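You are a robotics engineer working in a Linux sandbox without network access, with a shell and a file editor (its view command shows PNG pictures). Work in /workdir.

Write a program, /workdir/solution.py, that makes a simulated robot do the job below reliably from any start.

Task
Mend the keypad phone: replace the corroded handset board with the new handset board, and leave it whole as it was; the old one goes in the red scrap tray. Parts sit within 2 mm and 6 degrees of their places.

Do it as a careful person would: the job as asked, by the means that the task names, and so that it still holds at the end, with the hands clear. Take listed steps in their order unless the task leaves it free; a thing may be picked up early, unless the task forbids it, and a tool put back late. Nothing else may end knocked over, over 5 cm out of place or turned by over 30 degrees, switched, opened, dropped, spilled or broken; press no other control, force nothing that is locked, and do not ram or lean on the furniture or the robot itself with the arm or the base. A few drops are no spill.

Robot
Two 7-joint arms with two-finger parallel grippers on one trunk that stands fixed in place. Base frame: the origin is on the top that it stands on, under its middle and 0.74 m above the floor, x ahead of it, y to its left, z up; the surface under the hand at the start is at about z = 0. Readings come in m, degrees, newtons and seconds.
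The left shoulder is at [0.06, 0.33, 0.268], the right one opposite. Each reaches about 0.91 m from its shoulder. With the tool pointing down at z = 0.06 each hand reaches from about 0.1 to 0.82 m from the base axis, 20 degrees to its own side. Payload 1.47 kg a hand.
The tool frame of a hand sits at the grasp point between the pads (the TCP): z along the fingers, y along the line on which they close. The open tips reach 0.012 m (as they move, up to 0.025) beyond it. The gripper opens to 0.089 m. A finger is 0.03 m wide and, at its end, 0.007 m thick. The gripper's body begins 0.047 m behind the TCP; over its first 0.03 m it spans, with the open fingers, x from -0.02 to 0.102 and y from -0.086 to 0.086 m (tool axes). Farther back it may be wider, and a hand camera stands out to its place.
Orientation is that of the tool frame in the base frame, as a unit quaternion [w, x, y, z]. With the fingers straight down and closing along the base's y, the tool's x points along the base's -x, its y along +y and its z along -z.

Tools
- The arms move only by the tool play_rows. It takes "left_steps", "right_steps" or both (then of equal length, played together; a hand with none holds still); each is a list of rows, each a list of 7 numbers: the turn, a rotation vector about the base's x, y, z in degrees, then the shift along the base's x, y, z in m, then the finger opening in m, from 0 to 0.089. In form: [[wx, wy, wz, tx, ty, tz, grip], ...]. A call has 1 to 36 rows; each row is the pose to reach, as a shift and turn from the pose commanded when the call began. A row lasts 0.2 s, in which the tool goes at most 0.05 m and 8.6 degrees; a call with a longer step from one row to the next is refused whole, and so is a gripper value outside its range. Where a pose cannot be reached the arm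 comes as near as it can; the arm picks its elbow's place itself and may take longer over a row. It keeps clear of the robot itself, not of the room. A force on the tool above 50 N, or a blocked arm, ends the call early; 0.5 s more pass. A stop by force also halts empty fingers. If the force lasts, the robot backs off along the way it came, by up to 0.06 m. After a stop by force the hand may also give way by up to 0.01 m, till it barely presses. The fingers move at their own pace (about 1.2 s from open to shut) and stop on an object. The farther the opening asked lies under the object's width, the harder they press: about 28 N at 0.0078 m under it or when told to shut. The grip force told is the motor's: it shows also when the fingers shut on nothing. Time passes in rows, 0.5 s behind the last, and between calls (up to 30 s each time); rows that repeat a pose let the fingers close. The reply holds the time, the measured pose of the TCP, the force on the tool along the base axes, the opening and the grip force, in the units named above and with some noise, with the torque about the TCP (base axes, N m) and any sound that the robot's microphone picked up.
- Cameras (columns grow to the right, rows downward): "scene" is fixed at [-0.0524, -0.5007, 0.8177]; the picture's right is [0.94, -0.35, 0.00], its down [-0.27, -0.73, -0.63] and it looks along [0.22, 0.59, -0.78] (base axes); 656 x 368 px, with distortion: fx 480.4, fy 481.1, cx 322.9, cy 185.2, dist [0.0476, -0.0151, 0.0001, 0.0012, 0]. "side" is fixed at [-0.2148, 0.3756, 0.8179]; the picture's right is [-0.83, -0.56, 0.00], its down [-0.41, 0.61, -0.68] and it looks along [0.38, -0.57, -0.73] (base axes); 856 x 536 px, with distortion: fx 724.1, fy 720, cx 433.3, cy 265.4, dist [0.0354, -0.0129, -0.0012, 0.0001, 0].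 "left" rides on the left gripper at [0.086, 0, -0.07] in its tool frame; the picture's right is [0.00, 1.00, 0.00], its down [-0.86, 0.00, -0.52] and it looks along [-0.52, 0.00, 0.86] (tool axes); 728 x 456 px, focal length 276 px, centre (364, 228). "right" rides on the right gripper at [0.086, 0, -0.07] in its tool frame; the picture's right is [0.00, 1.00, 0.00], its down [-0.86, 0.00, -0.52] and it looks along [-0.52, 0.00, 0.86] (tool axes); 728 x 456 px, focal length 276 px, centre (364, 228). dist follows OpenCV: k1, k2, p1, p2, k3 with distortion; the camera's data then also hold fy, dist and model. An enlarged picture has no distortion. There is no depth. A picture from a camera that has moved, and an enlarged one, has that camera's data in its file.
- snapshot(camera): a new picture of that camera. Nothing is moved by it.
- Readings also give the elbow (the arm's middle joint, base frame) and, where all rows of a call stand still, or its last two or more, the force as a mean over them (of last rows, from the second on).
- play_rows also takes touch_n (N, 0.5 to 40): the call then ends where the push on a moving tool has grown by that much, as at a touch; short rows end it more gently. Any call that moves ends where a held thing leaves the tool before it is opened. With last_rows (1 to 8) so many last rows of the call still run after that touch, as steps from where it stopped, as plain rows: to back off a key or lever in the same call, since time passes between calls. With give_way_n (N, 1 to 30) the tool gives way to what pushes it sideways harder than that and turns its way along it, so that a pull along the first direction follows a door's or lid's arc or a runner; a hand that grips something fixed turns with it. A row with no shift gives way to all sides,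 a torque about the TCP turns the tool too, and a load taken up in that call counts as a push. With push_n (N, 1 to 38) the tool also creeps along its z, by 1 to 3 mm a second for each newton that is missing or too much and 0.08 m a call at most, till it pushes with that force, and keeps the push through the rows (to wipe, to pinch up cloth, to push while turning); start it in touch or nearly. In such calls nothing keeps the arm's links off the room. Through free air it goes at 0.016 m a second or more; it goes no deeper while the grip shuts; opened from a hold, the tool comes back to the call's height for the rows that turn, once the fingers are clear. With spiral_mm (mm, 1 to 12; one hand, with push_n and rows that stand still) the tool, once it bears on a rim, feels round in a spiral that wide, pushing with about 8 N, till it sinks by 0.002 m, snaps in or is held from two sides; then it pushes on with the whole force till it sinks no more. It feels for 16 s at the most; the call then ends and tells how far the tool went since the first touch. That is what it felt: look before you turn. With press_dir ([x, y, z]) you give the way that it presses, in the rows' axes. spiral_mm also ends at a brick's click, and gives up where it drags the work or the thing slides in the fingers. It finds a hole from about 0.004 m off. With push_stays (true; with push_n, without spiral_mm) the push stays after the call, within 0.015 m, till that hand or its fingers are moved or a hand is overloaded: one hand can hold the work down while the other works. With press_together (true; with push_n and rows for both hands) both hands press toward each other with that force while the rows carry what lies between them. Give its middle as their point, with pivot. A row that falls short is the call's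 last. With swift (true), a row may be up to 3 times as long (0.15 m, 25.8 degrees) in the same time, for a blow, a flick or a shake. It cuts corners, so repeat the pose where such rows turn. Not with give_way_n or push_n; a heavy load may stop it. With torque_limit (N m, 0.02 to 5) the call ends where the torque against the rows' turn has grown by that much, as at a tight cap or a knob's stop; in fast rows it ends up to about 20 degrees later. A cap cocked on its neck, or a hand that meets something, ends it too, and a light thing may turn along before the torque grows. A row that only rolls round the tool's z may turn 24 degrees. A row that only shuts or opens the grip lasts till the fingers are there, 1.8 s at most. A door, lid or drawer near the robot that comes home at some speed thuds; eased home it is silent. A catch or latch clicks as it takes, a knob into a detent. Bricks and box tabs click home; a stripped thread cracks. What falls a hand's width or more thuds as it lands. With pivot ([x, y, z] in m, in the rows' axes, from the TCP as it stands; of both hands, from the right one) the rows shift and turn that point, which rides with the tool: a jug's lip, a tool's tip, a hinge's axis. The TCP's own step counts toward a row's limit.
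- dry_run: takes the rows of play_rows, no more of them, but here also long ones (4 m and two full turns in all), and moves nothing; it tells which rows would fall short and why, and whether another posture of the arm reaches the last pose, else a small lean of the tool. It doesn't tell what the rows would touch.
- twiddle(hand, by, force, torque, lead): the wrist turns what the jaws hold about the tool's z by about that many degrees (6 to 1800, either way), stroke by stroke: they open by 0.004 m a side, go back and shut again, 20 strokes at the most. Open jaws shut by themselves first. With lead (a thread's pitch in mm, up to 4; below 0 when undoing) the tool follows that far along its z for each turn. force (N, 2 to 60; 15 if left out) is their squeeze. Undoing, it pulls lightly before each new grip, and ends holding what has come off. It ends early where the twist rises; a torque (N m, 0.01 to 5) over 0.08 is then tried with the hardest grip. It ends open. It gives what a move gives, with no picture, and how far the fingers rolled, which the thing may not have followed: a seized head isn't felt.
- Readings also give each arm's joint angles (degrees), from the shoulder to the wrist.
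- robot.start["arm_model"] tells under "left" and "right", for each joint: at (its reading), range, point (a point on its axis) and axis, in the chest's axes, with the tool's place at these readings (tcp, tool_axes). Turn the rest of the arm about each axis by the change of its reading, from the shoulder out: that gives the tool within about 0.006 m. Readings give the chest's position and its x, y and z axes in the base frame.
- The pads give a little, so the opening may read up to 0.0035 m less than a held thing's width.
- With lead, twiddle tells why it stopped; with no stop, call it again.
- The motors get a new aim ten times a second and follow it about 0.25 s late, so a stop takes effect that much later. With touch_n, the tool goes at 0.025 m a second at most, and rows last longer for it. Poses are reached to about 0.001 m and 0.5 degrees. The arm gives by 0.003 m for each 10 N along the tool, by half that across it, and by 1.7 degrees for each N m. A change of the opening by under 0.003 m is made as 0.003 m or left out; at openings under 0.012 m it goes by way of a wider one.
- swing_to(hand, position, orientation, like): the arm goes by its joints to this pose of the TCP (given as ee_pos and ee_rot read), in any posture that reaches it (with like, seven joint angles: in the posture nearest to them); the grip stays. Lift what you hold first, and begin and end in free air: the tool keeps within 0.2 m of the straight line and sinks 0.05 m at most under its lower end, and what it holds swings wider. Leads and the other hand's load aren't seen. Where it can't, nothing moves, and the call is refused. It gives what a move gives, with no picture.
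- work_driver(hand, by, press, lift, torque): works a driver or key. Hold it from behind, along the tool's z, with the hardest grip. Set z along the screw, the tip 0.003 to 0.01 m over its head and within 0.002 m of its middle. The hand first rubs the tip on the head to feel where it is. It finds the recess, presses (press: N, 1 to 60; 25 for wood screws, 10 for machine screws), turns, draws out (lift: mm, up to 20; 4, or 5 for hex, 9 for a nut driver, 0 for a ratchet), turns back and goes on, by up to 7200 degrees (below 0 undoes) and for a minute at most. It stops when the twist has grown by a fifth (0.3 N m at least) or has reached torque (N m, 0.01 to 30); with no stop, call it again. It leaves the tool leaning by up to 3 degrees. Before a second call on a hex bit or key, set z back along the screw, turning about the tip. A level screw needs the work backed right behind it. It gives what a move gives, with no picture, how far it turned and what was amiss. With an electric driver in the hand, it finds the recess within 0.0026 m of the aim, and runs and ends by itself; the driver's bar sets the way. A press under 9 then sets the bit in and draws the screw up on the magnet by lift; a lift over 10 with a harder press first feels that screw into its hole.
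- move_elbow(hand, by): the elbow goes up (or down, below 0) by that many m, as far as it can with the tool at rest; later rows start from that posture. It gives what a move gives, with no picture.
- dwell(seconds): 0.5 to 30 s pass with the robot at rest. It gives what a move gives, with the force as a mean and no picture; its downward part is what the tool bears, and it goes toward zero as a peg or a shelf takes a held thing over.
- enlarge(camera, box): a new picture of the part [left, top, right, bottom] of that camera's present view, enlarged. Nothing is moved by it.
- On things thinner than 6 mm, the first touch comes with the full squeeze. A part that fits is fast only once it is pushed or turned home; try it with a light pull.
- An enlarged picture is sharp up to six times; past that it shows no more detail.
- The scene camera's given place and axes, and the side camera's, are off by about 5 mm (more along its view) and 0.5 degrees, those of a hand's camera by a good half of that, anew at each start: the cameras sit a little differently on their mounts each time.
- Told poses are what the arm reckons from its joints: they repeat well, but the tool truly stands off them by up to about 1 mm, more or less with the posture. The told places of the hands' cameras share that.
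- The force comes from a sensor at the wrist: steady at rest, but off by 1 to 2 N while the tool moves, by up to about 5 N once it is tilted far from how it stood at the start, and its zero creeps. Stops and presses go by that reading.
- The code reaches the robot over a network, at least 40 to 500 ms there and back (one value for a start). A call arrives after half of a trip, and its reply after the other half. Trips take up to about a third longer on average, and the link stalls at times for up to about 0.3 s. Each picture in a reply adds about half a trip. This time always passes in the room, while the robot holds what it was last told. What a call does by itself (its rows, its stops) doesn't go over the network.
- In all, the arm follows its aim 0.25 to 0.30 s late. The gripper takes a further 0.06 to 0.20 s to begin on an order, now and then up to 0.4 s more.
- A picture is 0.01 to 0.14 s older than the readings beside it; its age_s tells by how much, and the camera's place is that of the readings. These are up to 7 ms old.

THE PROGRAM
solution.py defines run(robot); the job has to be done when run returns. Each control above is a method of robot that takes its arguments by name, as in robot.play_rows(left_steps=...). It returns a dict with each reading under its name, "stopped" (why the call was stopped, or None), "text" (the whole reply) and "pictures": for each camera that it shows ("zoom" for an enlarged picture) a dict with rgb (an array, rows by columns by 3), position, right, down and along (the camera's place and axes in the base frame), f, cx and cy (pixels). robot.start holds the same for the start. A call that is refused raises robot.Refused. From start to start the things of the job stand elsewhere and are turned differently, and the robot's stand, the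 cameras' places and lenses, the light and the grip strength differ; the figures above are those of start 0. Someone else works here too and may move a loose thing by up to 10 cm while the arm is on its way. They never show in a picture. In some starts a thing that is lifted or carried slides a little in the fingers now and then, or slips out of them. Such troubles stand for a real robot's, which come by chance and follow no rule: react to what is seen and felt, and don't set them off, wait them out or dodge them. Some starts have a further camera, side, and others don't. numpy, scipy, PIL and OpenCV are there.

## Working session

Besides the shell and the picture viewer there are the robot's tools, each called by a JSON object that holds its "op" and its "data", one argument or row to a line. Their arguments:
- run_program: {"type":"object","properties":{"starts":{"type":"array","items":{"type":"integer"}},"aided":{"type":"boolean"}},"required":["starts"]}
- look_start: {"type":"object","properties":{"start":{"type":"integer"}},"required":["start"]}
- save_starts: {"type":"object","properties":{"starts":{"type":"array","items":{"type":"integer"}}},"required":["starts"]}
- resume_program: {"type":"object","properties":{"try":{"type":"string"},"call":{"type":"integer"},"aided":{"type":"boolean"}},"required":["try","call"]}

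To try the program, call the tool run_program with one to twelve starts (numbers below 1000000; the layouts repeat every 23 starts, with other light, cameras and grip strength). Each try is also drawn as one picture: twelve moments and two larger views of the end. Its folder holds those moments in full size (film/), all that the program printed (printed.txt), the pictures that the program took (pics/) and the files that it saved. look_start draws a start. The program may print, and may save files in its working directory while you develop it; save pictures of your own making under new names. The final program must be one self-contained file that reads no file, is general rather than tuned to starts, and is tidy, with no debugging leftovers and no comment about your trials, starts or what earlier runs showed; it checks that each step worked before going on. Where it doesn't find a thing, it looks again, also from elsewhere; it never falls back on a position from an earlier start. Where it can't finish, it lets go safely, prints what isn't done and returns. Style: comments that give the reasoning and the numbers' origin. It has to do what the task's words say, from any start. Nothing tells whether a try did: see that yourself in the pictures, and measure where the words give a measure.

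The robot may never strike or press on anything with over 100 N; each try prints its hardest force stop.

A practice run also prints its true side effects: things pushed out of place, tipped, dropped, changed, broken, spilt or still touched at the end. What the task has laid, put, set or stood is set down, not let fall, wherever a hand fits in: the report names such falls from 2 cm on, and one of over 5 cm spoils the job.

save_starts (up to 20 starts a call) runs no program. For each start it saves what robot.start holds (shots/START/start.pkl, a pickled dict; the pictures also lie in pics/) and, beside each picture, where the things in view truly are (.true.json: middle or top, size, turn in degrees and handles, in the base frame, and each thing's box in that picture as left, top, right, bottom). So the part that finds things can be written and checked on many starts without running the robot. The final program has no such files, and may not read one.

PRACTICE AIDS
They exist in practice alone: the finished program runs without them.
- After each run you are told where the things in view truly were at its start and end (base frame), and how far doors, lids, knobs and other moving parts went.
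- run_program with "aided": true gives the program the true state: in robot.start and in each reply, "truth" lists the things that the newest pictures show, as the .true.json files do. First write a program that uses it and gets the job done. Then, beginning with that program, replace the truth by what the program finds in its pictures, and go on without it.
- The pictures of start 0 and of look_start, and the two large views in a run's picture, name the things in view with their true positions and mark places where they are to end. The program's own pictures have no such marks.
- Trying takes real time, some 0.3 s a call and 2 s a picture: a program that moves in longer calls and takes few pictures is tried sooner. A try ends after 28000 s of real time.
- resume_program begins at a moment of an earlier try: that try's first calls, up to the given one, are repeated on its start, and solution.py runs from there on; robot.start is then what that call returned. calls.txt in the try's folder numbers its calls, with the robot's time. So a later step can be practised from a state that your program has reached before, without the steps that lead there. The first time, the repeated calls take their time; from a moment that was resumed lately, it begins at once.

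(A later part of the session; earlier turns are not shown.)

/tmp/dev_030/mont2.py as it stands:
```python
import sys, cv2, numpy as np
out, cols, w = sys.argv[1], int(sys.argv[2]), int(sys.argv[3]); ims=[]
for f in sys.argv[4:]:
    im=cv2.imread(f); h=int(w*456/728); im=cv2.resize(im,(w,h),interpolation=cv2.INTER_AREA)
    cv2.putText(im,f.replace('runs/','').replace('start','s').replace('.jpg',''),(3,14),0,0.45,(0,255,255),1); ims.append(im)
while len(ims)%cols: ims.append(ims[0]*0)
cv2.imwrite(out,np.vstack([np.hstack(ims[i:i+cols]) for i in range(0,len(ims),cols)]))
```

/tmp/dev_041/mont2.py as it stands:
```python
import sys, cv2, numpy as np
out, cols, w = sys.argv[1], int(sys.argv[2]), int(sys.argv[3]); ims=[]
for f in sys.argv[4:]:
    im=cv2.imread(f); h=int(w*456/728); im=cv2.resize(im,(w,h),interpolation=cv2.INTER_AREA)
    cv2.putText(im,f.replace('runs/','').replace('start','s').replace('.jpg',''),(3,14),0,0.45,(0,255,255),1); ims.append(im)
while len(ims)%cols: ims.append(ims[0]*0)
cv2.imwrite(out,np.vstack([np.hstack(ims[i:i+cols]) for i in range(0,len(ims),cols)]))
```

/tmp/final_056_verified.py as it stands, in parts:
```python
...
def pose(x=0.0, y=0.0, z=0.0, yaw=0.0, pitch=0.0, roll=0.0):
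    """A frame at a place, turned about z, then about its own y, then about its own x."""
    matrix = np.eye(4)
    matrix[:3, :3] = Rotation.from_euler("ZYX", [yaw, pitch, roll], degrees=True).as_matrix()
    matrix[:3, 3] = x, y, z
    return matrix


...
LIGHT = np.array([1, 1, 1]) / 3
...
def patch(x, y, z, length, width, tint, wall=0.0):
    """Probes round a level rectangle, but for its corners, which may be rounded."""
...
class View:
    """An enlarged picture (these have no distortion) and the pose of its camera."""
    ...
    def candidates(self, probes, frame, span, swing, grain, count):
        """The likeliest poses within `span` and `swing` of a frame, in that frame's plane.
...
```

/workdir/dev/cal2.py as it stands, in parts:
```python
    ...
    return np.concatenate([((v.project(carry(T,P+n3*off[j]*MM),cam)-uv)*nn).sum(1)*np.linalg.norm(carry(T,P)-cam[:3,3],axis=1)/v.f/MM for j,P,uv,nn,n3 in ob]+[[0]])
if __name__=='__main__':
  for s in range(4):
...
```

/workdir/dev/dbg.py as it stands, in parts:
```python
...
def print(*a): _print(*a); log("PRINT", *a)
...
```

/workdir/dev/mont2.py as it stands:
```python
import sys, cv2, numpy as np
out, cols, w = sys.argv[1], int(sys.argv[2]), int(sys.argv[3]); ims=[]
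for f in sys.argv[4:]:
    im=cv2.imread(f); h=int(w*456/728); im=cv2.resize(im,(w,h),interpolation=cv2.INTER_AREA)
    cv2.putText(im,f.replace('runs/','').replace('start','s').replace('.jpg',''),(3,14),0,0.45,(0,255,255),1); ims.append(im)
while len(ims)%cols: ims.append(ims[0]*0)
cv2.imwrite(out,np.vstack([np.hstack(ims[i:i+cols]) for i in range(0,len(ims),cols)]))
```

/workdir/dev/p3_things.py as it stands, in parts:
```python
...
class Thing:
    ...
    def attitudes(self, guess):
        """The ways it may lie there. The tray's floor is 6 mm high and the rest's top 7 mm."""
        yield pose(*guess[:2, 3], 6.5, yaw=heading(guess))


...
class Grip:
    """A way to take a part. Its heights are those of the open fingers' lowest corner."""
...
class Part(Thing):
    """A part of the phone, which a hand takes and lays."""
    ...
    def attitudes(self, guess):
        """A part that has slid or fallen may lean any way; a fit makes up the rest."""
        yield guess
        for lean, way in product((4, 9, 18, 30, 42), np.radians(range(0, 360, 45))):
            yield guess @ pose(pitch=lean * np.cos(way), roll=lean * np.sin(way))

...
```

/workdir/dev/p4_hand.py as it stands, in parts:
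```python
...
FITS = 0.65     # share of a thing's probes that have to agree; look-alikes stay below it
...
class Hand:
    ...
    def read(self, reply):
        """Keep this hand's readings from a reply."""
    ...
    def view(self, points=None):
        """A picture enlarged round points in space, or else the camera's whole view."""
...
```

View /tmp/m311.png

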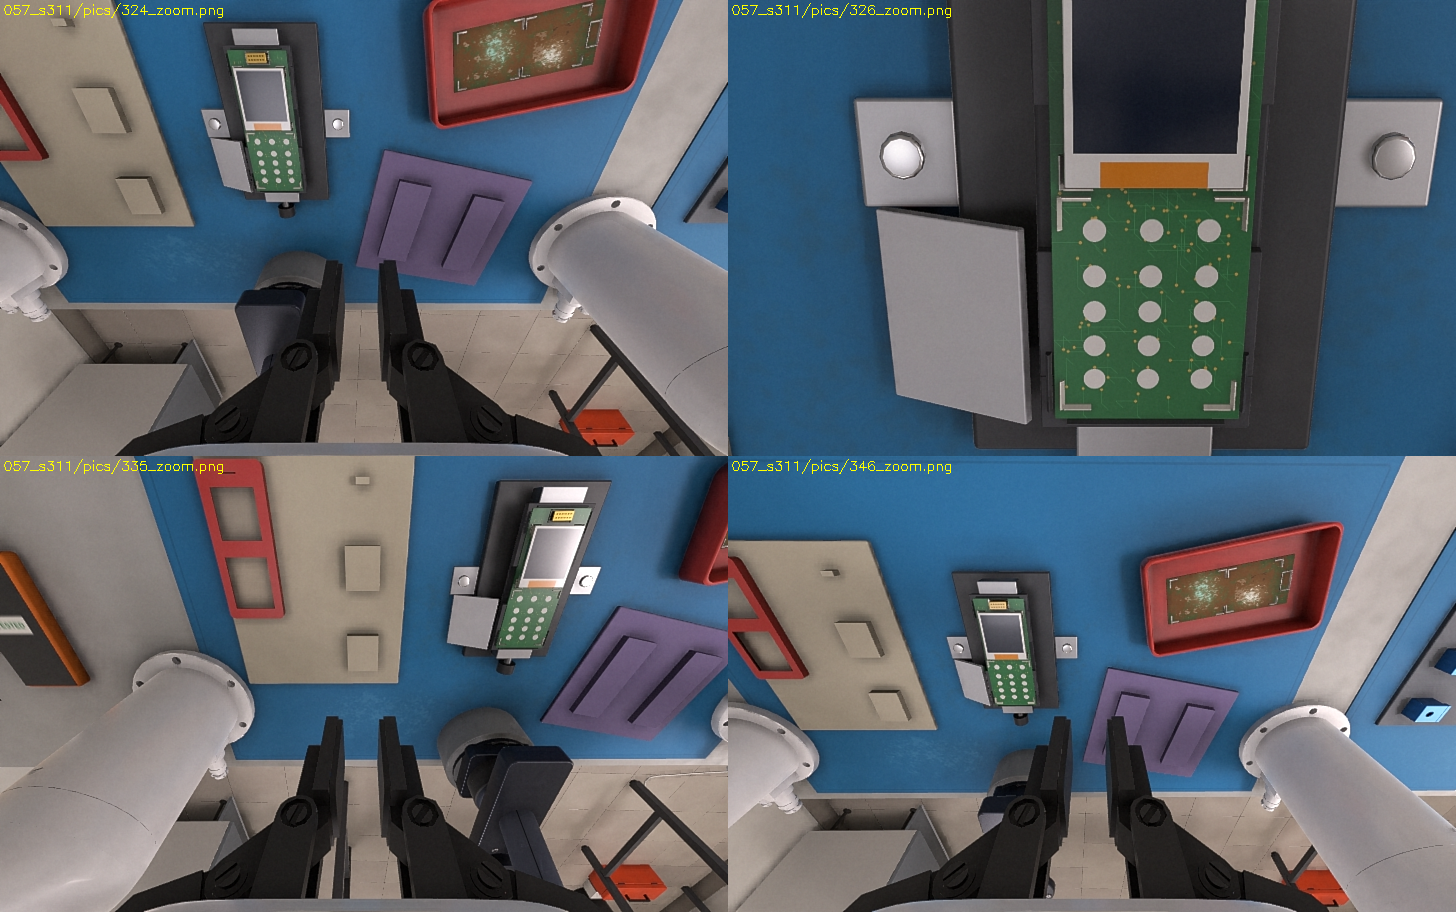

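```bash
cd /workdir; cat dev/p2_vision.py
```

```text
# --------------------------------------------------------------------------------- seeing
# A thing is known by its edges. Each probe is a short piece of an edge whose inner side has
# more of some tint than its outer side; that holds in any light and under any colour cast.

LIGHT = np.array([1, 1, 1]) / 3
DARK = -LIGHT
RED = np.array([1, -1, 0])
SCARLET = np.array([1, -1.3, 0])  # cream has none of this
GREEN = np.array([-0.5, 1, -0.5])
AMBER = np.array([1, 0, -1])
OLIVE = np.array([-0.3, 2, -1.3])

PROBE = np.dtype([("at", float, 3), ("along", float, 3), ("out", float, 3),
                  ("tint", float, 3), ("size", float), ("wall", float)])


def edge(start, end, out, tint, size, wall=0.0):
    """Probes about every 4 mm along an edge of a feature that is `size` across.

    `wall` is the height of a side of the same tint below the edge (below 0 in a window).
    """
    start, end = np.array(start, float), np.array(end, float)
    count = int(np.clip(norm(end - start) / 4, 1, 10))
    step = (end - start) / count
    return np.array([(start + (i + 0.5) * step, 0.35 * step, out, tint, size, wall)
                     for i in range(count)], PROBE)


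def patch(x, y, z, length, width, tint, wall=0.0):
    """Probes round a level rectangle, but for its corners, which may be rounded."""
    middle, size = np.array([x, y, z]), min(length, width)
    sides = []
    for axis, depth, span in (((1, 0, 0), length, width), ((0, 1, 0), width, length)):
        half = np.cross((0, 0, 1), axis) * (span / 2 - size / 10)
        for out in (np.array(axis), -np.array(axis)):
            centre = middle + out * depth / 2
            sides.append(edge(centre - half, centre + half, out, tint, size, wall))
    return np.concatenate(sides)


class View:
    """An enlarged picture (these have no distortion) and the pose of its camera."""

    def __init__(self, picture, mount_error):
        self.rgb = cv2.GaussianBlur(picture["rgb"].astype(np.float32), (0, 0), 0.8)
        self.focal = picture["f"]
        self.centre = np.array([picture["cx"], picture["cy"]]) - 0.5  # to pixel indices
        self.told = pose(*np.multiply(picture["position"], 1000))
        axes = np.transpose([picture["right"], picture["down"], picture["along"]])
        self.told[:3, :3] = Rotation.from_matrix(axes).as_matrix()
        self.camera = self.told @ mount_error

    def colours(self, points):
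        """The colours seen at points in space; NaN outside the picture."""
        local = carry(inv(self.camera), points)
        pixels = self.centre + self.focal * local[..., :2] / np.maximum(local[..., 2:], 1)
        rows = pixels.reshape(-1, points.shape[-2], 2).astype(np.float32)
        return cv2.remap(self.rgb, rows, None, cv2.INTER_LINEAR,
                         borderValue=(np.nan,) * 3).reshape(points.shape)

    def pixel(self, frame):
        """The size of a pixel at that place."""
        return norm(shift_between(self.camera, frame)) / self.focal

    def share(self, probes, frame, tint, glossy):
        """How much of the area within an outline has some of a tint.

        Glare turns a glossy face grey, so there each point counts by the strength of its colour.
        """
        rings = np.sqrt(np.linspace((0.05, 0.05, 1), (0.8, 0.8, 1), 10))
        colours = np.nan_to_num(self.colours(carry(frame, probes["at"] * rings[:, None])))
        strength = np.ptp(colours, axis=-1) / (colours.max(-1) + 1)
        return np.average(colours @ tint > 0, weights=strength ** 2 + 1e-9 if glossy else None)

    def plan(self, frame, ticks, height=0):
        """The picture laid flat on a frame's plane; rows count along x and columns along y."""
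        grid = np.stack(np.broadcast_arrays(ticks[:, None], ticks, height), -1)
        return cv2.GaussianBlur(self.colours(carry(frame, grid)), (0, 0), 0.6)

    def black_spots(self, frame, span, shortest):
        """Poses of black spots of the capsule's size within `span` of a frame, nearest first."""
        cell = 0.5
        light = self.plan(frame, np.arange(-span, span, cell)).max(-1)
        black = np.uint8(light < 0.6 * np.nanmedian(light))  # it has a third of the mat's light
        black = cv2.morphologyEx(black, cv2.MORPH_OPEN, np.ones((4, 4)))  # less thin shadows
        spots = []
        for outline in cv2.findContours(black, cv2.RETR_LIST, cv2.CHAIN_APPROX_NONE)[0]:
            (y, x), (a, b), angle = cv2.minAreaRect(np.float32(outline * cell - span))
            # It measures 14 by 6 by 4; blur, shadow and a slanting view add up to 4.
            if 3 < min(a, b) < 9 and shortest < max(a, b) < 18 and np.hypot(x, y) < span:
                spots.append(pose(x, y, 0, yaw=90 * (a < b) - angle))
        return [frame @ spot for spot in sorted(spots, key=lambda spot: norm(spot[:2, 3]))]

    def candidates(self, probes, frame, span, swing, grain, count):
        """The likeliest poses within `span` and `swing` of a frame, in that frame's plane.

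        The picture is laid flat on the plane and the probes are slid and turned over it,
        in steps that move none of them by more than `grain`.
        """
        probes = probes[probes["size"] >= 2 * grain]
        cell = grain / 1.5
        radius = norm(probes["at"][:, :2], axis=1).max()
        reach, margin = int(span / cell) + 1, int((radius + grain) / cell) + 2
        ticks = np.arange(-reach - margin, reach + margin + 1) * cell
        plan = self.plan(frame, ticks, probes["at"][:, 2].max())
        tints, which = np.unique(probes["tint"], axis=0, return_inverse=True)
        layers = [plan @ tint.astype(np.float32) for tint in tints]
        side = 2 * reach + 1
        found = []
        for yaw in np.linspace(-swing, swing, 2 * int(np.radians(swing) * radius / grain) + 3):
            inner, outer = (carry(pose(yaw=yaw), probes["at"] + way * grain * probes["out"])
                            for way in (-1, 1))
            corners = np.rint(np.hstack([inner[:, :2], outer[:, :2]]) / cell).astype(int) + margin
            score = np.zeros((side, side), np.float32)
            for k, (a, b, c, d) in zip(which.ravel(), corners):
                step = layers[k][a:a + side, b:b + side] - layers[k][c:c + side, d:d + side]
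                step = np.fmax(step, 0) ** 2
                score += step / (step + 20 ** 2)  # so that no one glaring edge outvotes the rest
            score = cv2.GaussianBlur(score, (0, 0), 1)
            rows, columns = np.nonzero(score == cv2.dilate(score, np.ones((9, 9), np.uint8)))
            for n in np.argsort(-score[rows, columns])[:count]:
                found.append((score[rows[n], columns[n]],
                              (rows[n] - reach) * cell, (columns[n] - reach) * cell, yaw))
        picked = []
        for _, x, y, yaw in sorted(found, reverse=True):
            if len(picked) < count and all(
                    np.hypot(x - u, y - v) > 4 * grain or np.cos(np.radians(yaw - w)) < 0.8
                    for u, v, w in picked):
                picked.append((x, y, yaw))
        return [frame @ pose(x, y, 0, yaw) for x, y, yaw in picked]

    def edge_offsets(self, probes, frame, reach):
        """How far out from each probe, within `reach`, its edge shows, and whether it does."""
        # Where a wall faces the camera, the outline runs along its foot.
        eye = carry(inv(frame), self.camera[:3, 3])
        in_sight = np.sum((eye - probes["at"]) * probes["out"], 1) * probes["wall"] > 0
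        at = carry(frame, probes["at"] - np.outer(in_sight * np.abs(probes["wall"]), (0, 0, 1)))
        along, out = probes["along"] @ frame[:3, :3].T, probes["out"] @ frame[:3, :3].T
        gap = max(reach / 4, 1.5 * self.pixel(frame))
        offsets = np.linspace(-reach, reach, 33)
        lines = at[:, None] + np.linspace(-1, 1, 7)[:, None] * along[:, None]
        inner, outer = (
            self.colours(lines[:, :, None] + (offsets + way * gap)[:, None] * out[:, None, None])
            for way in (-1, 1))
        steps = np.nan_to_num(np.einsum("psc,pc->ps", (inner - outer).mean(1), probes["tint"]))
        peak, where = steps.max(1), steps.argmax(1)
        weight = np.fmax(steps - 0.7 * peak[:, None], 0)
        weight *= np.abs(offsets - offsets[where, None]) < 2 * gap
        shows = (peak > 8) & (where > 0) & (where < 32)  # 8 levels is well over the grain
        return at, along, out, weight @ offsets / (weight.sum(1) + 1e-9), shows

    def fit(self, probes, guess, grain, lean=3.0, swing=10.0):
        """The pose that lays the probes on their edges, and the share of them that agree.

        Each edge and the camera span a plane in which its probe has to lie. The search for
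        edges narrows round by round, stray ones lose their weight, and what the picture
        leaves open stays near the guess (by 20 mm, `lean` and `swing`).
        """
        frame, finest = guess, max(0.4, grain / 5, 2 * self.pixel(guess))
        for reach in (*np.geomspace(1.5 * grain, finest, 5), finest):
            used = probes[probes["size"] >= min(4 / 3 * reach, probes["size"].max())]
            at, along, out, offset, shows = self.edge_offsets(used, frame, reach)
            normal = np.cross(at + offset[:, None] * out - self.camera[:3, 3], along)
            normal /= norm(normal, axis=1, keepdims=True)
            effect = np.hstack([normal, np.radians(np.cross(at - frame[:3, 3], normal))])
            error = offset * np.sum(normal * out, 1)
            prior = np.diag((reach / 4 / np.array([20, 20, 20, lean, lean, swing])) ** 2)
            back = np.r_[shift_between(frame, guess), turn_between(frame, guess)]
            change = np.zeros(6)
            for scale in np.array([1, 0.5, 0.25, 0.25, 0.25]) * reach:
                weighted = effect.T * shows / (1 + ((effect @ change - error) / scale) ** 2)
                change = np.linalg.solve(weighted @ effect + prior,
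                                         weighted @ error + prior @ back)
            frame = moved(frame, change[:3], change[3:])
        return frame, np.mean(shows & (np.abs(effect @ change - error) < reach / 2))
```

```bash
cd /workdir; cp solution.py /tmp/final_057_verified.py; mkdir -p /tmp/dev057 && cp dev/p?_*.py /tmp/dev057/; cat dev/mk.sh; echo ------; cat dev/r1.sh; echo ------; cat dev/dbg.py; echo ------; cat dev/drop.py; echo -----; ls dev; cat /tmp/sub.py; ls runs | tail -20
```

```text
#!/bin/bash
cd /workdir/dev; cat p1_geometry.py p2_vision.py p3_things.py p4_hand.py p5_task.py "$@" > /workdir/solution.py; python3 -c "import ast;ast.parse(open('/workdir/solution.py').read())"
------
#!/bin/bash
cd /workdir; c=$(grep " cal v" runs/$1/log.txt | head -1 | sed 's/.*cal v[0-9]* //; s/\[.*//'); sed "s/@CAL@/$c/; s/@NEAR@/$2/" dev/r1.py > dev/r1_.py; dev/mk.sh dbg.py res.py r1_.py
------

# ======================= development only
import pickle, traceback
_log = open("log.txt", "w"); _n = [0]; _clock = [0]
def log(*a): _log.write(" ".join(str(x) for x in a) + "\n"); _log.flush()
def un(T):
    if T is None: return "None"
    a = Rotation.from_matrix(T[:3, :3]).as_euler("ZYX", degrees=True)
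    return "(%.2f %.2f %.2f|%.2f %.2f %.2f)" % (*T[:3, 3], *a)
def _fmt(a):
    if isinstance(a, Grip): return "G(t%d c%.0f p%d w%.0f a%.0f)" % (a.turn, a.corner, a.pitch, a.width, a.aside)
    return a.name if isinstance(a, Thing) else un(a) if isinstance(a, np.ndarray) and a.shape == (4, 4) else ("%.2f" % a if isinstance(a, float) else str(a))
_print = print
def print(*a): _print(*a); log("PRINT", *a)
_read = Hand.read
def read(self, reply):
    _read(self, reply); _clock[0] = reply["clock"]; s = self.side
    _n[0] += reply is not self.robot.start
    extra = [l for l in reply["text"].split("\n") if not l.startswith(("left_", "right_", "clock", "chest", "stopped")) and "joints allow" not in l and l.strip()]
    self.F = reply[s + "_contact_force"]; self.J = reply[s + "_joint angles"]
    log("      #%d t%.0f" % (_n[0], reply["clock"]), s[0], un(self.tool @ DOWN), "F", self.F, "w%.1f" % self.width, self.squeeze, (reply.get("stopped") or "")[:90], *(extra if reply is not self.robot.start else []), "J", np.rint(self.J).astype(int).tolist())
Hand.read = read
_init = View.__init__
def init(self, picture, e):
    _init(self, picture, e); _n[0] += 1; self.n = _n[0]; self.best = []; View.last = self
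    name = "v%03d" % _n[0]
    cv2.imwrite(name + ".jpg", picture["rgb"][:, :, ::-1], [1, 95])
    pickle.dump(({k: v for k, v in picture.items() if k != "rgb"}, e), open(name + ".pkl", "wb"))
View.__init__ = init
_fit = View.fit
def fit(self, *a, **k):
    r = _fit(self, *a, **k); self.best.append(round(float(r[1]), 2)); return r
View.fit = fit
def _wrap(name):
    f = getattr(Hand, name)
    def g(self, *a, **k):
        if name not in ("look", "measure_hold"): log("  " if name in ("settle", "lower", "inspect") else "", ">", name, *map(_fmt, a), k or "")
        r = f(self, *a, **k)
        if name == "look": log("    look v%03d" % View.last.n, a[0].name, un(r), "q", max(View.last.best), len(View.last.best))
        if name == "measure_hold": log("    grip", un(inv(self.hold) @ DOWN))
        if name == "calibrate": log("    cal v%03d" % View.last.n, un(self.mount_error), un(self.mount), View.last.best)
        if name == "overturned_at": log("    spot v%03d" % View.last.n, un(r))
        if name == "swing": log("    J", self.J)
        return r
    setattr(Hand, name, g)
for _name in "look measure_hold calibrate find clasp seat touch_down bring_over release settle lower let_go swing press roll overturned_at shunt".split(): _wrap(_name)
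_misfit = misfit
def misfit(*a):
    r = _misfit(*a); log("    misfit %.2f %.2f" % r); return r
_run = run
def run(robot):
    try: _run(robot)
    except Exception: log(traceback.format_exc()); _print(traceback.format_exc()[-400:])
    log("END", _clock[0])
------

# ======================= development only: let parts go in mid-carry, to see how they land
import os, time
_rng = [None]; _drops = {}; _shot = [0]
_bring = Hand.bring_over
def bring_over(self, goal):
    part = self.held
    target = clear(goal @ inv(self.hold))
    dist = norm(shift_between(self.tool, target))
    key = part, goal[1, 3] > 100
    if dist > 40 and _drops.get(key, 0) < NDROP and part in PARTS:
        _drops[key] = _drops.get(key, 0) + 1
        start = self.tool; shift, turn = shift_between(start, target), turn_between(start, target)
        count = int(max(dist / 25, norm(turn) / 7)) + 1
        k = _rng[0].integers(0, max(1, int(count * 0.7)))
        ph = _rng[0].uniform(0, 1)
        rows = [[*(turn * min(1, (i + ph) / count)), *(shift * min(1, (i + ph) / count) / 1000), (self.width + 12 if i >= k else self.opening) / 1000] for i in range(min(count, k + 5))]
        self.read(self.robot.play_rows(**{f"{self.side}_steps": np.array(rows).tolist()}))
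        at = moved(start, shift * min(1, (k + 1) / count))
        self.held = None; self.opening = 89
        log("DROP", part.name, un(at))
        back = self.tool
        self.travel(pose(np.clip(at[0, 3] - 10, 150, 280), at[1, 3], 140) @ DOWN)
        v = self.view(carry(pose(*at[:2, 3], 10), [(x, y, 0) for x in (-60, 60) for y in (-70, 70)]))
        _shot[0] += 1
        cv2.imwrite("drop%02d_%s.jpg" % (_shot[0], part.name.split()[-1]), v.rgb[:, :, ::-1].astype(np.uint8))
        self.travel(back)
        self.places[part] = self.tool @ self.hold
        raise Mishap(f"the {part.name} was let go on purpose")
    return _bring(self, goal)
Hand.bring_over = bring_over
def run(robot):
    _rng[0] = np.random.default_rng(int(robot.start["pictures"]["scene"]["rgb"].sum()) % 100000)
    repair = Repair(robot)
    for name, hand, step in repair.steps()[:NSTEP]:
        try:
            repair.change_to(hand); repair.persist(step); log("RESULT ok", name)
        except (Stuck, Mishap, robot.Refused) as t:
            print("RESULT FAIL", name, t)
            try: repair.hand.let_go()
            except Exception: pass
            break
        except Exception:
            log(traceback.format_exc()); _print(traceback.format_exc()[-400:]); break
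    log("END", _clock[0])
NDROP, NSTEP, PARTS = 2, 1, [COVER]
_print = lambda *a: None
import builtins
def print(*a):
    log("PRINT", *a)
    if "RESULT" in a[0]: builtins.print(*a)
-----
cal.py
cal0.pkl
cal1.pkl
cal2.pkl
cal2.py
cal3.pkl
cal3.py
calj0.pkl
calj1.pkl
calj2.pkl
calj3.pkl
cl.sh
core.py
dbg.py
drop.py
e1.py
e10.py
e11.py
e12.py
e2.py
e3.py
e4.py
e5.py
e6.py
e7.py
e8.py
e9.py
kin.py
last.sh
lg.sh
lib.py
mk.sh
models.py
mont.py
mont2.py
old019
old022
p1_geometry.py
p2_vision.py
p3_things.py
p4_hand.py
p5_task.py
r1.py
r1.sh
r1_.py
r2.py
rect.py
res.py
sm.py
vis.py
vt.py
x1.py
x2.py
x3.py
def sub(f,a,b):
    f='/workdir/dev/'+f; s=open(f).read(); assert s.count(a)==1,(f,s.count(a),a); open(f,'w').write(s.replace(a,b))
def between(f,a,b,new):
    f='/workdir/dev/'+f; s=open(f).read(); i=s.index(a); j=s.index(b,i); open(f,'w').write(s[:i]+new+s[j:])
056_start83
056_start84
056_start85
056_start86
056_start87
056_start88
056_start89
056_start90
057_start307
057_start308
057_start311
057_start91
057_start92
057_start93
057_start94
057_start95
057_start96
057_start97
057_start98
057_start99
```

```bash
cd /workdir; ls runs/057_start311/pics | head -4; ls runs/057_start311/pics | wc -l; cat runs/057_start311/pics/326_zoom.json; sed -n 262,272p runs/057_start311/calls.txt; head -3 runs/057_start311/calls.txt
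```

```text
000_left.json
000_left.png
000_right.json
000_right.png
220
{"position": [0.2533, 0.0125, 0.2606], "right": [-0.0029, -1.0, -0.0022], "down": [-0.8552, 0.0014, 0.5182], "along": [-0.5182, 0.0033, -0.8552], "f": 1144.3, "cx": 370.2, "cy": 501.6, "age_s": 0.047}262 487.2 s play_rows
263 487.4 s enlarge
264 489.9 s play_rows
265 491.7 s play_rows
266 493.6 s play_rows
267 495.2 s play_rows
268 495.5 s enlarge
269 499.6 s play_rows
270 499.8 s enlarge
271 504.0 s play_rows
272 504.2 s enlarge
1 1.1 s play_rows
2 6.4 s swing_to
3 7.6 s play_rows
```

```bash
cd /workdir; cat dev/res.py; echo -----; cat dev/r1.py; echo ----; cat dev/r2.py; python3 dev/mont2.py /tmp/m311.png 3 485 runs/057_start311/pics/{259,263,268,270,272,274}_zoom.png
```

```text
def resumed(robot, side, cal):
    import re
    robot.start['pictures'] = {s: robot.snapshot(camera=s)['pictures'][s] for s in (side,)}
    o = robot.dwell(seconds=0.5); robot.start.update({k: v for k, v in o.items() if k != 'pictures'})
    h = Hand(robot, side, {})
    a, b = [[float(x) for x in re.split(r"[ |]", g)] for g in re.findall(r"\(([^)]*)\)", cal)]
    h.mount_error, h.mount, h.calibrated = pose(*a), pose(*b), True
    h.opening = h.width
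    return h
-----
CAL = "@CAL@"; NEAR = pose(@NEAR@)
def run(robot):
    h = resumed(robot, "right", CAL)
    robot.start["pictures"]["left"] = robot.start["pictures"]["right"]
    repair = Repair(robot); h.places = repair.places; repair.right = repair.hand = h
    repair.places[CAPSULE] = NEAR; repair.places[REST] = pose(185, 185, 7)
    find = h.find; first = [1]
    def f(thing):
        if thing is CAPSULE and first: first.pop(); raise Stuck("skipped")
        return find(thing)
    h.find = f
    try:
        repair.seats[COVER] = pose(190, 0, 26)
        repair.persist(partial(repair.lay_aside, CAPSULE)); print("done")
    except Exception: log(traceback.format_exc()); print(traceback.format_exc()[-400:])
----
def run(robot):
    h = resumed(robot, "right", "(0 0 0|0 0 0) (86.2 0 -70.3|90 0 -31.1)")
    print(h.J)
    try: h.travel(pose(250, 180, 66) @ DOWN); print(h.J); h.travel(pose(239, 0, 66) @ DOWN); print(h.J)
    except (Mishap, robot.Refused) as m: print(m)[ WARN:0@0.018] global loadsave.cpp:275 findDecoder imread_('runs/057_start311/pics/263_zoom.png'): can't open/read file: check file path/integrity
Traceback (most recent call last):
  File "/workdir/dev/mont2.py", line 4, in <module>
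    im=cv2.imread(f); h=int(w*456/728); im=cv2.resize(im,(w,h),interpolation=cv2.INTER_AREA)
                                           ~~~~~~~~~~^^^^^^^^^^^^^^^^^^^^^^^^^^^^^^^^^^^^^^^
cv2.error: OpenCV(4.12.0) /io/opencv/modules/imgproc/src/resize.cpp:4208: error: (-215:Assertion failed) !ssize.empty() in function 'resize'
```

View /tmp/m311.png

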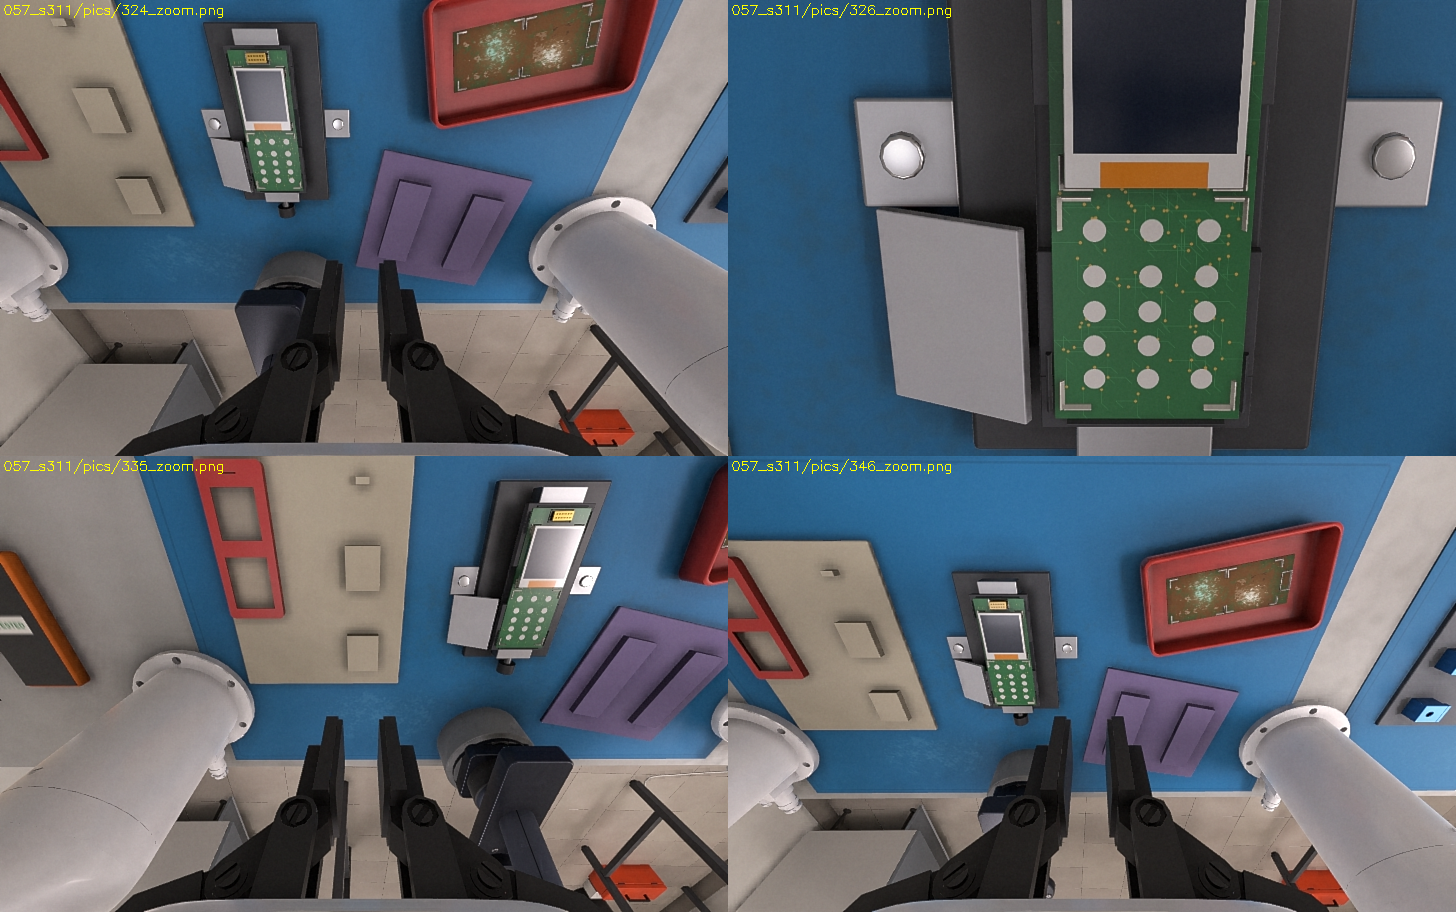

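```bash
cd /workdir; ls runs/057_start311/pics/*zoom.png | xargs -n1 basename | sed 's/_zoom.png//' | tr '\n' ' '; echo; grep enlarge runs/057_start311/calls.txt | cut -d' ' -f1 | tr '\n' ' '; tail -3 runs/057_start311/calls.txt
```

```text
012 014 017 019 021 025 027 033 038 040 049 051 054 056 062 067 069 077 080 082 085 091 095 098 105 108 110 112 116 124 130 134 136 144 146 154 156 158 160 163 167 172 174 175 178 183 185 187 190 192 197 202 204 210 216 223 225 227 234 238 240 244 248 253 256 259 265 267 269 271 274 279 281 285 290 292 295 297 301 305 311 313 315 317 319 322 324 326 328 330 333 335 337 339 341 344 346 348 350 352 354 357 359 361 363 365 
9 11 13 15 17 19 21 25 29 31 37 39 41 43 47 51 53 59 61 63 65 70 74 76 82 84 86 88 91 98 103 107 109 115 117 124 126 128 130 132 136 140 142 143 146 150 152 154 156 158 163 167 169 175 180 186 188 190 196 200 202 206 209 214 217 220 225 227 229 231 234 238 240 244 249 251 253 255 259 263 268 270 272 274 276 278 280 282 284 286 288 290 292 294 296 298 300 302 304 306 308 310 312 314 316 318 320 647.4 s play_rows
321 649.2 s play_rows
322 651.4 s swing_to
```

```bash
cd /workdir; python3 dev/mont2.py /tmp/m311b.png 3 485 runs/057_start311/pics/{297,301,305,311,313,315}_zoom.png
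```

```text
(no output)
```

View /tmp/m311b.png

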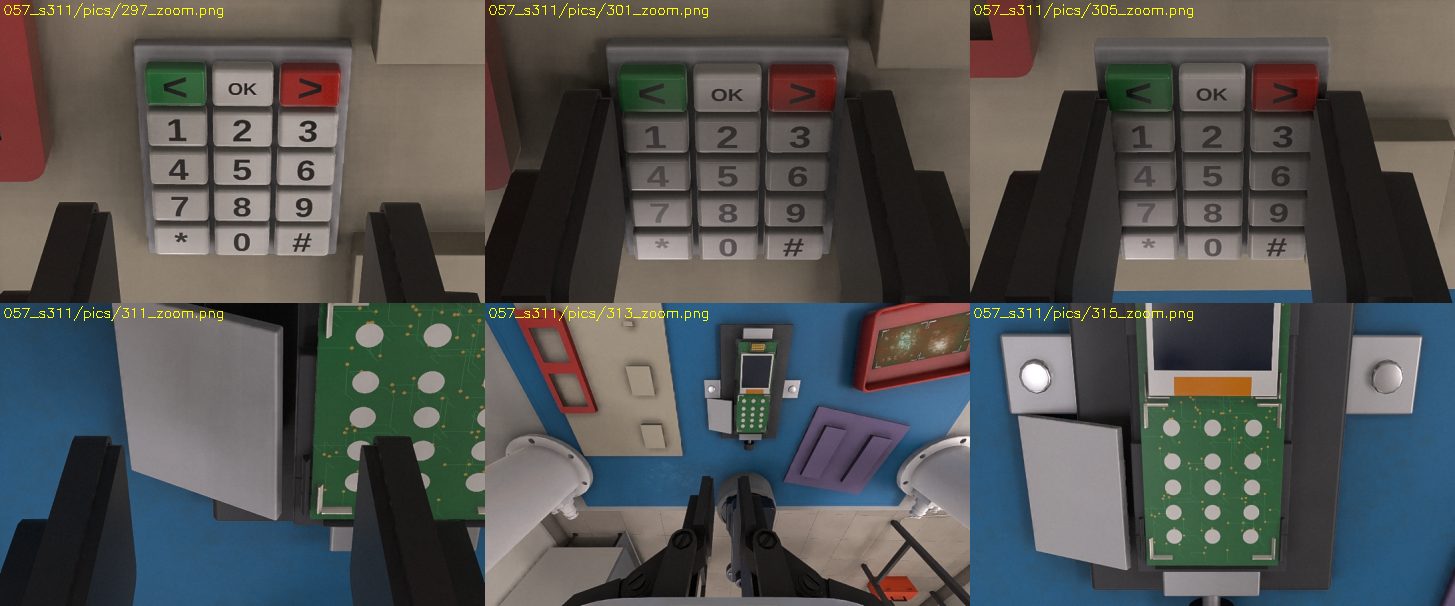

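```bash
cd /workdir; cat > /tmp/bk.py <<'EOF'
import sys, json, time
exec(open('/tmp/final_057_verified.py').read())
def un(T):
    a = Rotation.from_matrix(T[:3, :3]).as_euler("ZYX", degrees=True)
    return "(%.1f %.1f %.1f|%.1f %.1f %.1f)" % (*T[:3, 3], *a)
def load(f):
    p = json.load(open(f+'.json')); p['rgb'] = cv2.imread(f+'.png')[:, :, ::-1]; return View(p, np.eye(4))
BACK = Part("back", [patch(0, 0, 7, 40.5, 37, LIGHT, wall=3)], grain=1.5, alike_ends=True, grip=Grip(37, 5, 1, 5), length=40.5, height=7)
R='runs/057_start311/pics/'
def look(view, thing, guess, span, swing):
    fits=[]; probes=thing.probes
    fit = partial(view.fit, probes, grain=thing.grain, lean=thing.lean)
    for frame in thing.attitudes(guess):
        fits += map(fit, [frame, *view.candidates(probes, frame, span, swing, thing.grain, 3)])
        seen, quality = max(fits, key=itemgetter(1))
        if quality > FITS + 0.1: break
        fits.append(fit(seen))
    return seen, quality, len(fits)
if __name__ == '__main__':
  for n in (313, 324, 335, 346, 357):
    v = load(R+'%d_zoom'%n); t=time.time()
    starts = [s for h in (7, 22) for s in v.candidates(BACK.probes, pose(170, 20, h), 220, 180, 1.5, 6)]
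    fits = sorted([v.fit(BACK.probes, s, 1.5) for s in starts], key=itemgetter(1), reverse=True)
    print(n, '%.1fs'%(time.time()-t), [(un(a), round(q, 2)) for a, q in fits[:6]])
  for n in (315, 326, 311):
    v = load(R+'%d_zoom'%n)
    for g in (pose(156, 43, 7), pose(156, 43, 7, yaw=90), pose(211, 0, 22)):
        t=time.time(); a, q, k = look(v, BACK, g, 25, 180); print(n, un(g), un(a), round(q, 2), k, '%.1fs'%(time.time()-t))
EOF
python3 /tmp/bk.py
```

```text
313 1.6s [('(211.0 0.9 19.7|179.9 3.1 1.8)', np.float64(0.93)), ('(211.0 0.9 19.7|-0.1 -3.1 -1.8)', np.float64(0.93)), ('(201.0 -1.7 0.4|-90.2 0.3 0.3)', np.float64(0.73)), ('(201.0 -1.7 0.4|89.8 -0.3 -0.3)', np.float64(0.73)), ('(211.5 -1.8 0.7|89.6 -0.1 -0.0)', np.float64(0.73)), ('(211.5 -1.8 0.7|-90.4 0.1 0.0)', np.float64(0.73))]
324 1.6s [('(210.8 -2.6 35.6|-179.6 -2.2 11.3)', np.float64(1.0)), ('(210.8 -2.6 35.6|0.4 2.2 -11.3)', np.float64(1.0)), ('(176.0 2.6 19.6|88.2 -4.5 -5.3)', np.float64(0.93)), ('(176.0 2.6 19.6|-91.8 4.5 5.3)', np.float64(0.93)), ('(134.8 4.3 3.3|179.8 -2.8 0.8)', np.float64(0.8)), ('(134.8 4.3 3.3|-0.2 2.8 -0.8)', np.float64(0.8))]
335 1.6s [('(210.3 9.8 36.0|178.2 -2.3 -10.0)', np.float64(1.0)), ('(210.3 9.8 36.0|-1.8 2.3 10.0)', np.float64(1.0)), ('(210.0 -3.4 15.3|178.9 -1.4 -2.5)', np.float64(0.93)), ('(210.0 -3.4 15.3|-1.1 1.4 2.5)', np.float64(0.93)), ('(158.5 52.0 24.9|178.1 -4.5 -1.9)', np.float64(0.87)), ('(158.5 52.0 24.9|-1.9 4.5 1.9)', np.float64(0.87))]
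346 1.6s [('(209.2 4.6 17.6|-1.5 -4.1 2.7)', np.float64(0.93)), ('(209.2 4.6 17.6|178.5 4.1 -2.7)', np.float64(0.93)), ('(216.4 -5.0 36.3|88.9 -2.7 -3.2)', np.float64(0.83)), ('(216.4 -5.0 36.3|-91.1 2.7 3.2)', np.float64(0.83)), ('(204.7 10.4 -0.6|89.8 0.3 0.1)', np.float64(0.73)), ('(204.7 10.4 -0.6|-90.2 -0.3 -0.1)', np.float64(0.73))]
357 1.5s [('(211.2 6.1 30.7|177.9 -3.0 -6.2)', np.float64(1.0)), ('(211.2 6.1 30.7|-2.1 3.0 6.2)', np.float64(1.0)), ('(159.9 49.5 19.4|179.3 -2.2 1.7)', np.float64(0.77)), ('(159.9 49.5 19.4|-0.7 2.2 -1.7)', np.float64(0.77)), ('(160.3 49.8 19.9|179.4 -2.1 1.4)', np.float64(0.77)), ('(160.3 49.8 19.9|-0.6 2.1 -1.4)', np.float64(0.77))]
315 (156.0 43.0 7.0|0.0 0.0 0.0) (151.8 46.3 -5.9|179.8 2.2 22.1) 0.77 119 1.4s
315 (156.0 43.0 7.0|90.0 0.0 0.0) (145.4 45.6 -2.6|179.7 2.8 23.4) 0.77 89 1.1s
315 (211.0 0.0 22.0|0.0 0.0 0.0) (195.0 1.8 16.8|179.6 0.3 -0.8) 0.57 205 2.6s
326 (156.0 43.0 7.0|0.0 0.0 0.0) (133.9 49.0 -22.9|178.7 10.5 18.7) 0.77 119 1.6s
326 (156.0 43.0 7.0|90.0 0.0 0.0) (151.8 45.5 -3.3|179.9 2.4 22.7) 0.77 89 1.3s
326 (211.0 0.0 22.0|0.0 0.0 0.0) (206.1 1.6 17.0|179.7 1.8 -0.7) 0.77 64 0.9s
311 (156.0 43.0 7.0|0.0 0.0 0.0) (153.2 43.3 6.1|0.3 -0.3 -25.5) 0.73 205 2.7s
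311 (156.0 43.0 7.0|90.0 0.0 0.0) (137.6 44.2 -4.1|90.6 27.1 0.5) 0.73 205 2.9s
311 (211.0 0.0 22.0|0.0 0.0 0.0) (192.0 20.5 45.6|0.3 -0.4 44.2) 0.3 205 2.9s
```

```bash
cd /workdir; grep -h "^DROP" runs/*/log.txt | awk '{print $2, $3}' | sed 's/ (.*//' | sort | uniq -c; echo; grep -l "^DROP keypad\|^DROP display" runs/*/log.txt | cut -d/ -f2 | cut -d_ -f1 | sort | uniq -c; echo; grep -H "RESULT FAIL" runs/*/log.txt | cut -c1-170 | grep -i "keypad\|display"; echo; grep -h "slipped out" runs/*/printed.txt | sort | uniq -c; echo; grep -H "^Stopped" runs/0[3-5]*/printed.txt | cut -c1-150
```

```text
     18 corroded board
     20 display
     38 front cover
     20 keypad
     20 new board
     30 receiver capsule

     12 022
      8 027

runs/022_start0/log.txt:PRINT RESULT FAIL take off the display the display is nowhere to be seen
runs/022_start10/log.txt:PRINT RESULT FAIL take off the display several tries did not do it
runs/022_start11/log.txt:PRINT RESULT FAIL take off the keypad several tries did not do it
runs/022_start4/log.txt:PRINT RESULT FAIL take off the keypad the keypad is nowhere to be seen
runs/022_start5/log.txt:PRINT RESULT FAIL take off the keypad the keypad is nowhere to be seen
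runs/022_start6/log.txt:PRINT RESULT FAIL take off the keypad several tries did not do it
runs/022_start6/log.txt:PRINT RESULT FAIL take off the display several tries did not do it
runs/022_start7/log.txt:PRINT RESULT FAIL take off the display several tries did not do it
runs/022_start8/log.txt:PRINT RESULT FAIL take off the keypad several tries did not do it
runs/022_start8/log.txt:PRINT RESULT FAIL take off the display several tries did not do it
runs/022_start9/log.txt:PRINT RESULT FAIL take off the keypad several tries did not do it
runs/022_start9/log.txt:PRINT RESULT FAIL take off the display several tries did not do it
runs/027_start4/log.txt:PRINT RESULT FAIL take off the keypad the keypad is nowhere to be seen
runs/035_start4/log.txt:PRINT RESULT FAIL put back the display the right hand cannot reach there

      1 Trying again: the display slipped out of the fingers.
      8 Trying again: the front cover slipped out of the fingers.
     12 Trying again: the keypad slipped out of the fingers.
      1 Trying again: the new board slipped out of the fingers.
     14 Trying again: the receiver capsule slipped out of the fingers.

runs/030_start34/printed.txt:Stopped: the receiver capsule is nowhere to be seen. Not done: take off the receiver capsule; scrap the corroded board; f
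runs/030_start35/printed.txt:Stopped: the receiver capsule is nowhere to be seen. Not done: take off the receiver capsule; scrap the corroded board; f
runs/042_start43/printed.txt:Stopped: it found no way there; nothing moved. Not done: take off the receiver capsule; scrap the corroded board; fit the
runs/042_start50/printed.txt:Stopped: the receiver capsule is nowhere to be seen. Not done: take off the receiver capsule; scrap the corroded board; f
runs/046_start70/printed.txt:Stopped: the left camera does not show its fingers clearly. Not done: scrap the corroded board; fit the new board; put ba
runs/057_start311/printed.txt:Stopped: the keypad is nowhere to be seen. Not done: put back the keypad; click the front cover on.
```

```bash
cd /workdir; ls runs/027_start*/drop*_{keypad,display}.jpg runs/022_start*/drop*_{keypad,display}.jpg 2>/dev/null | wc -l; python3 dev/mont2.py /tmp/drops.png 8 200 $(ls runs/027_start*/drop*_{keypad,display}.jpg runs/022_start*/drop*_{keypad,display}.jpg 2>/dev/null)
```

```text
40
```

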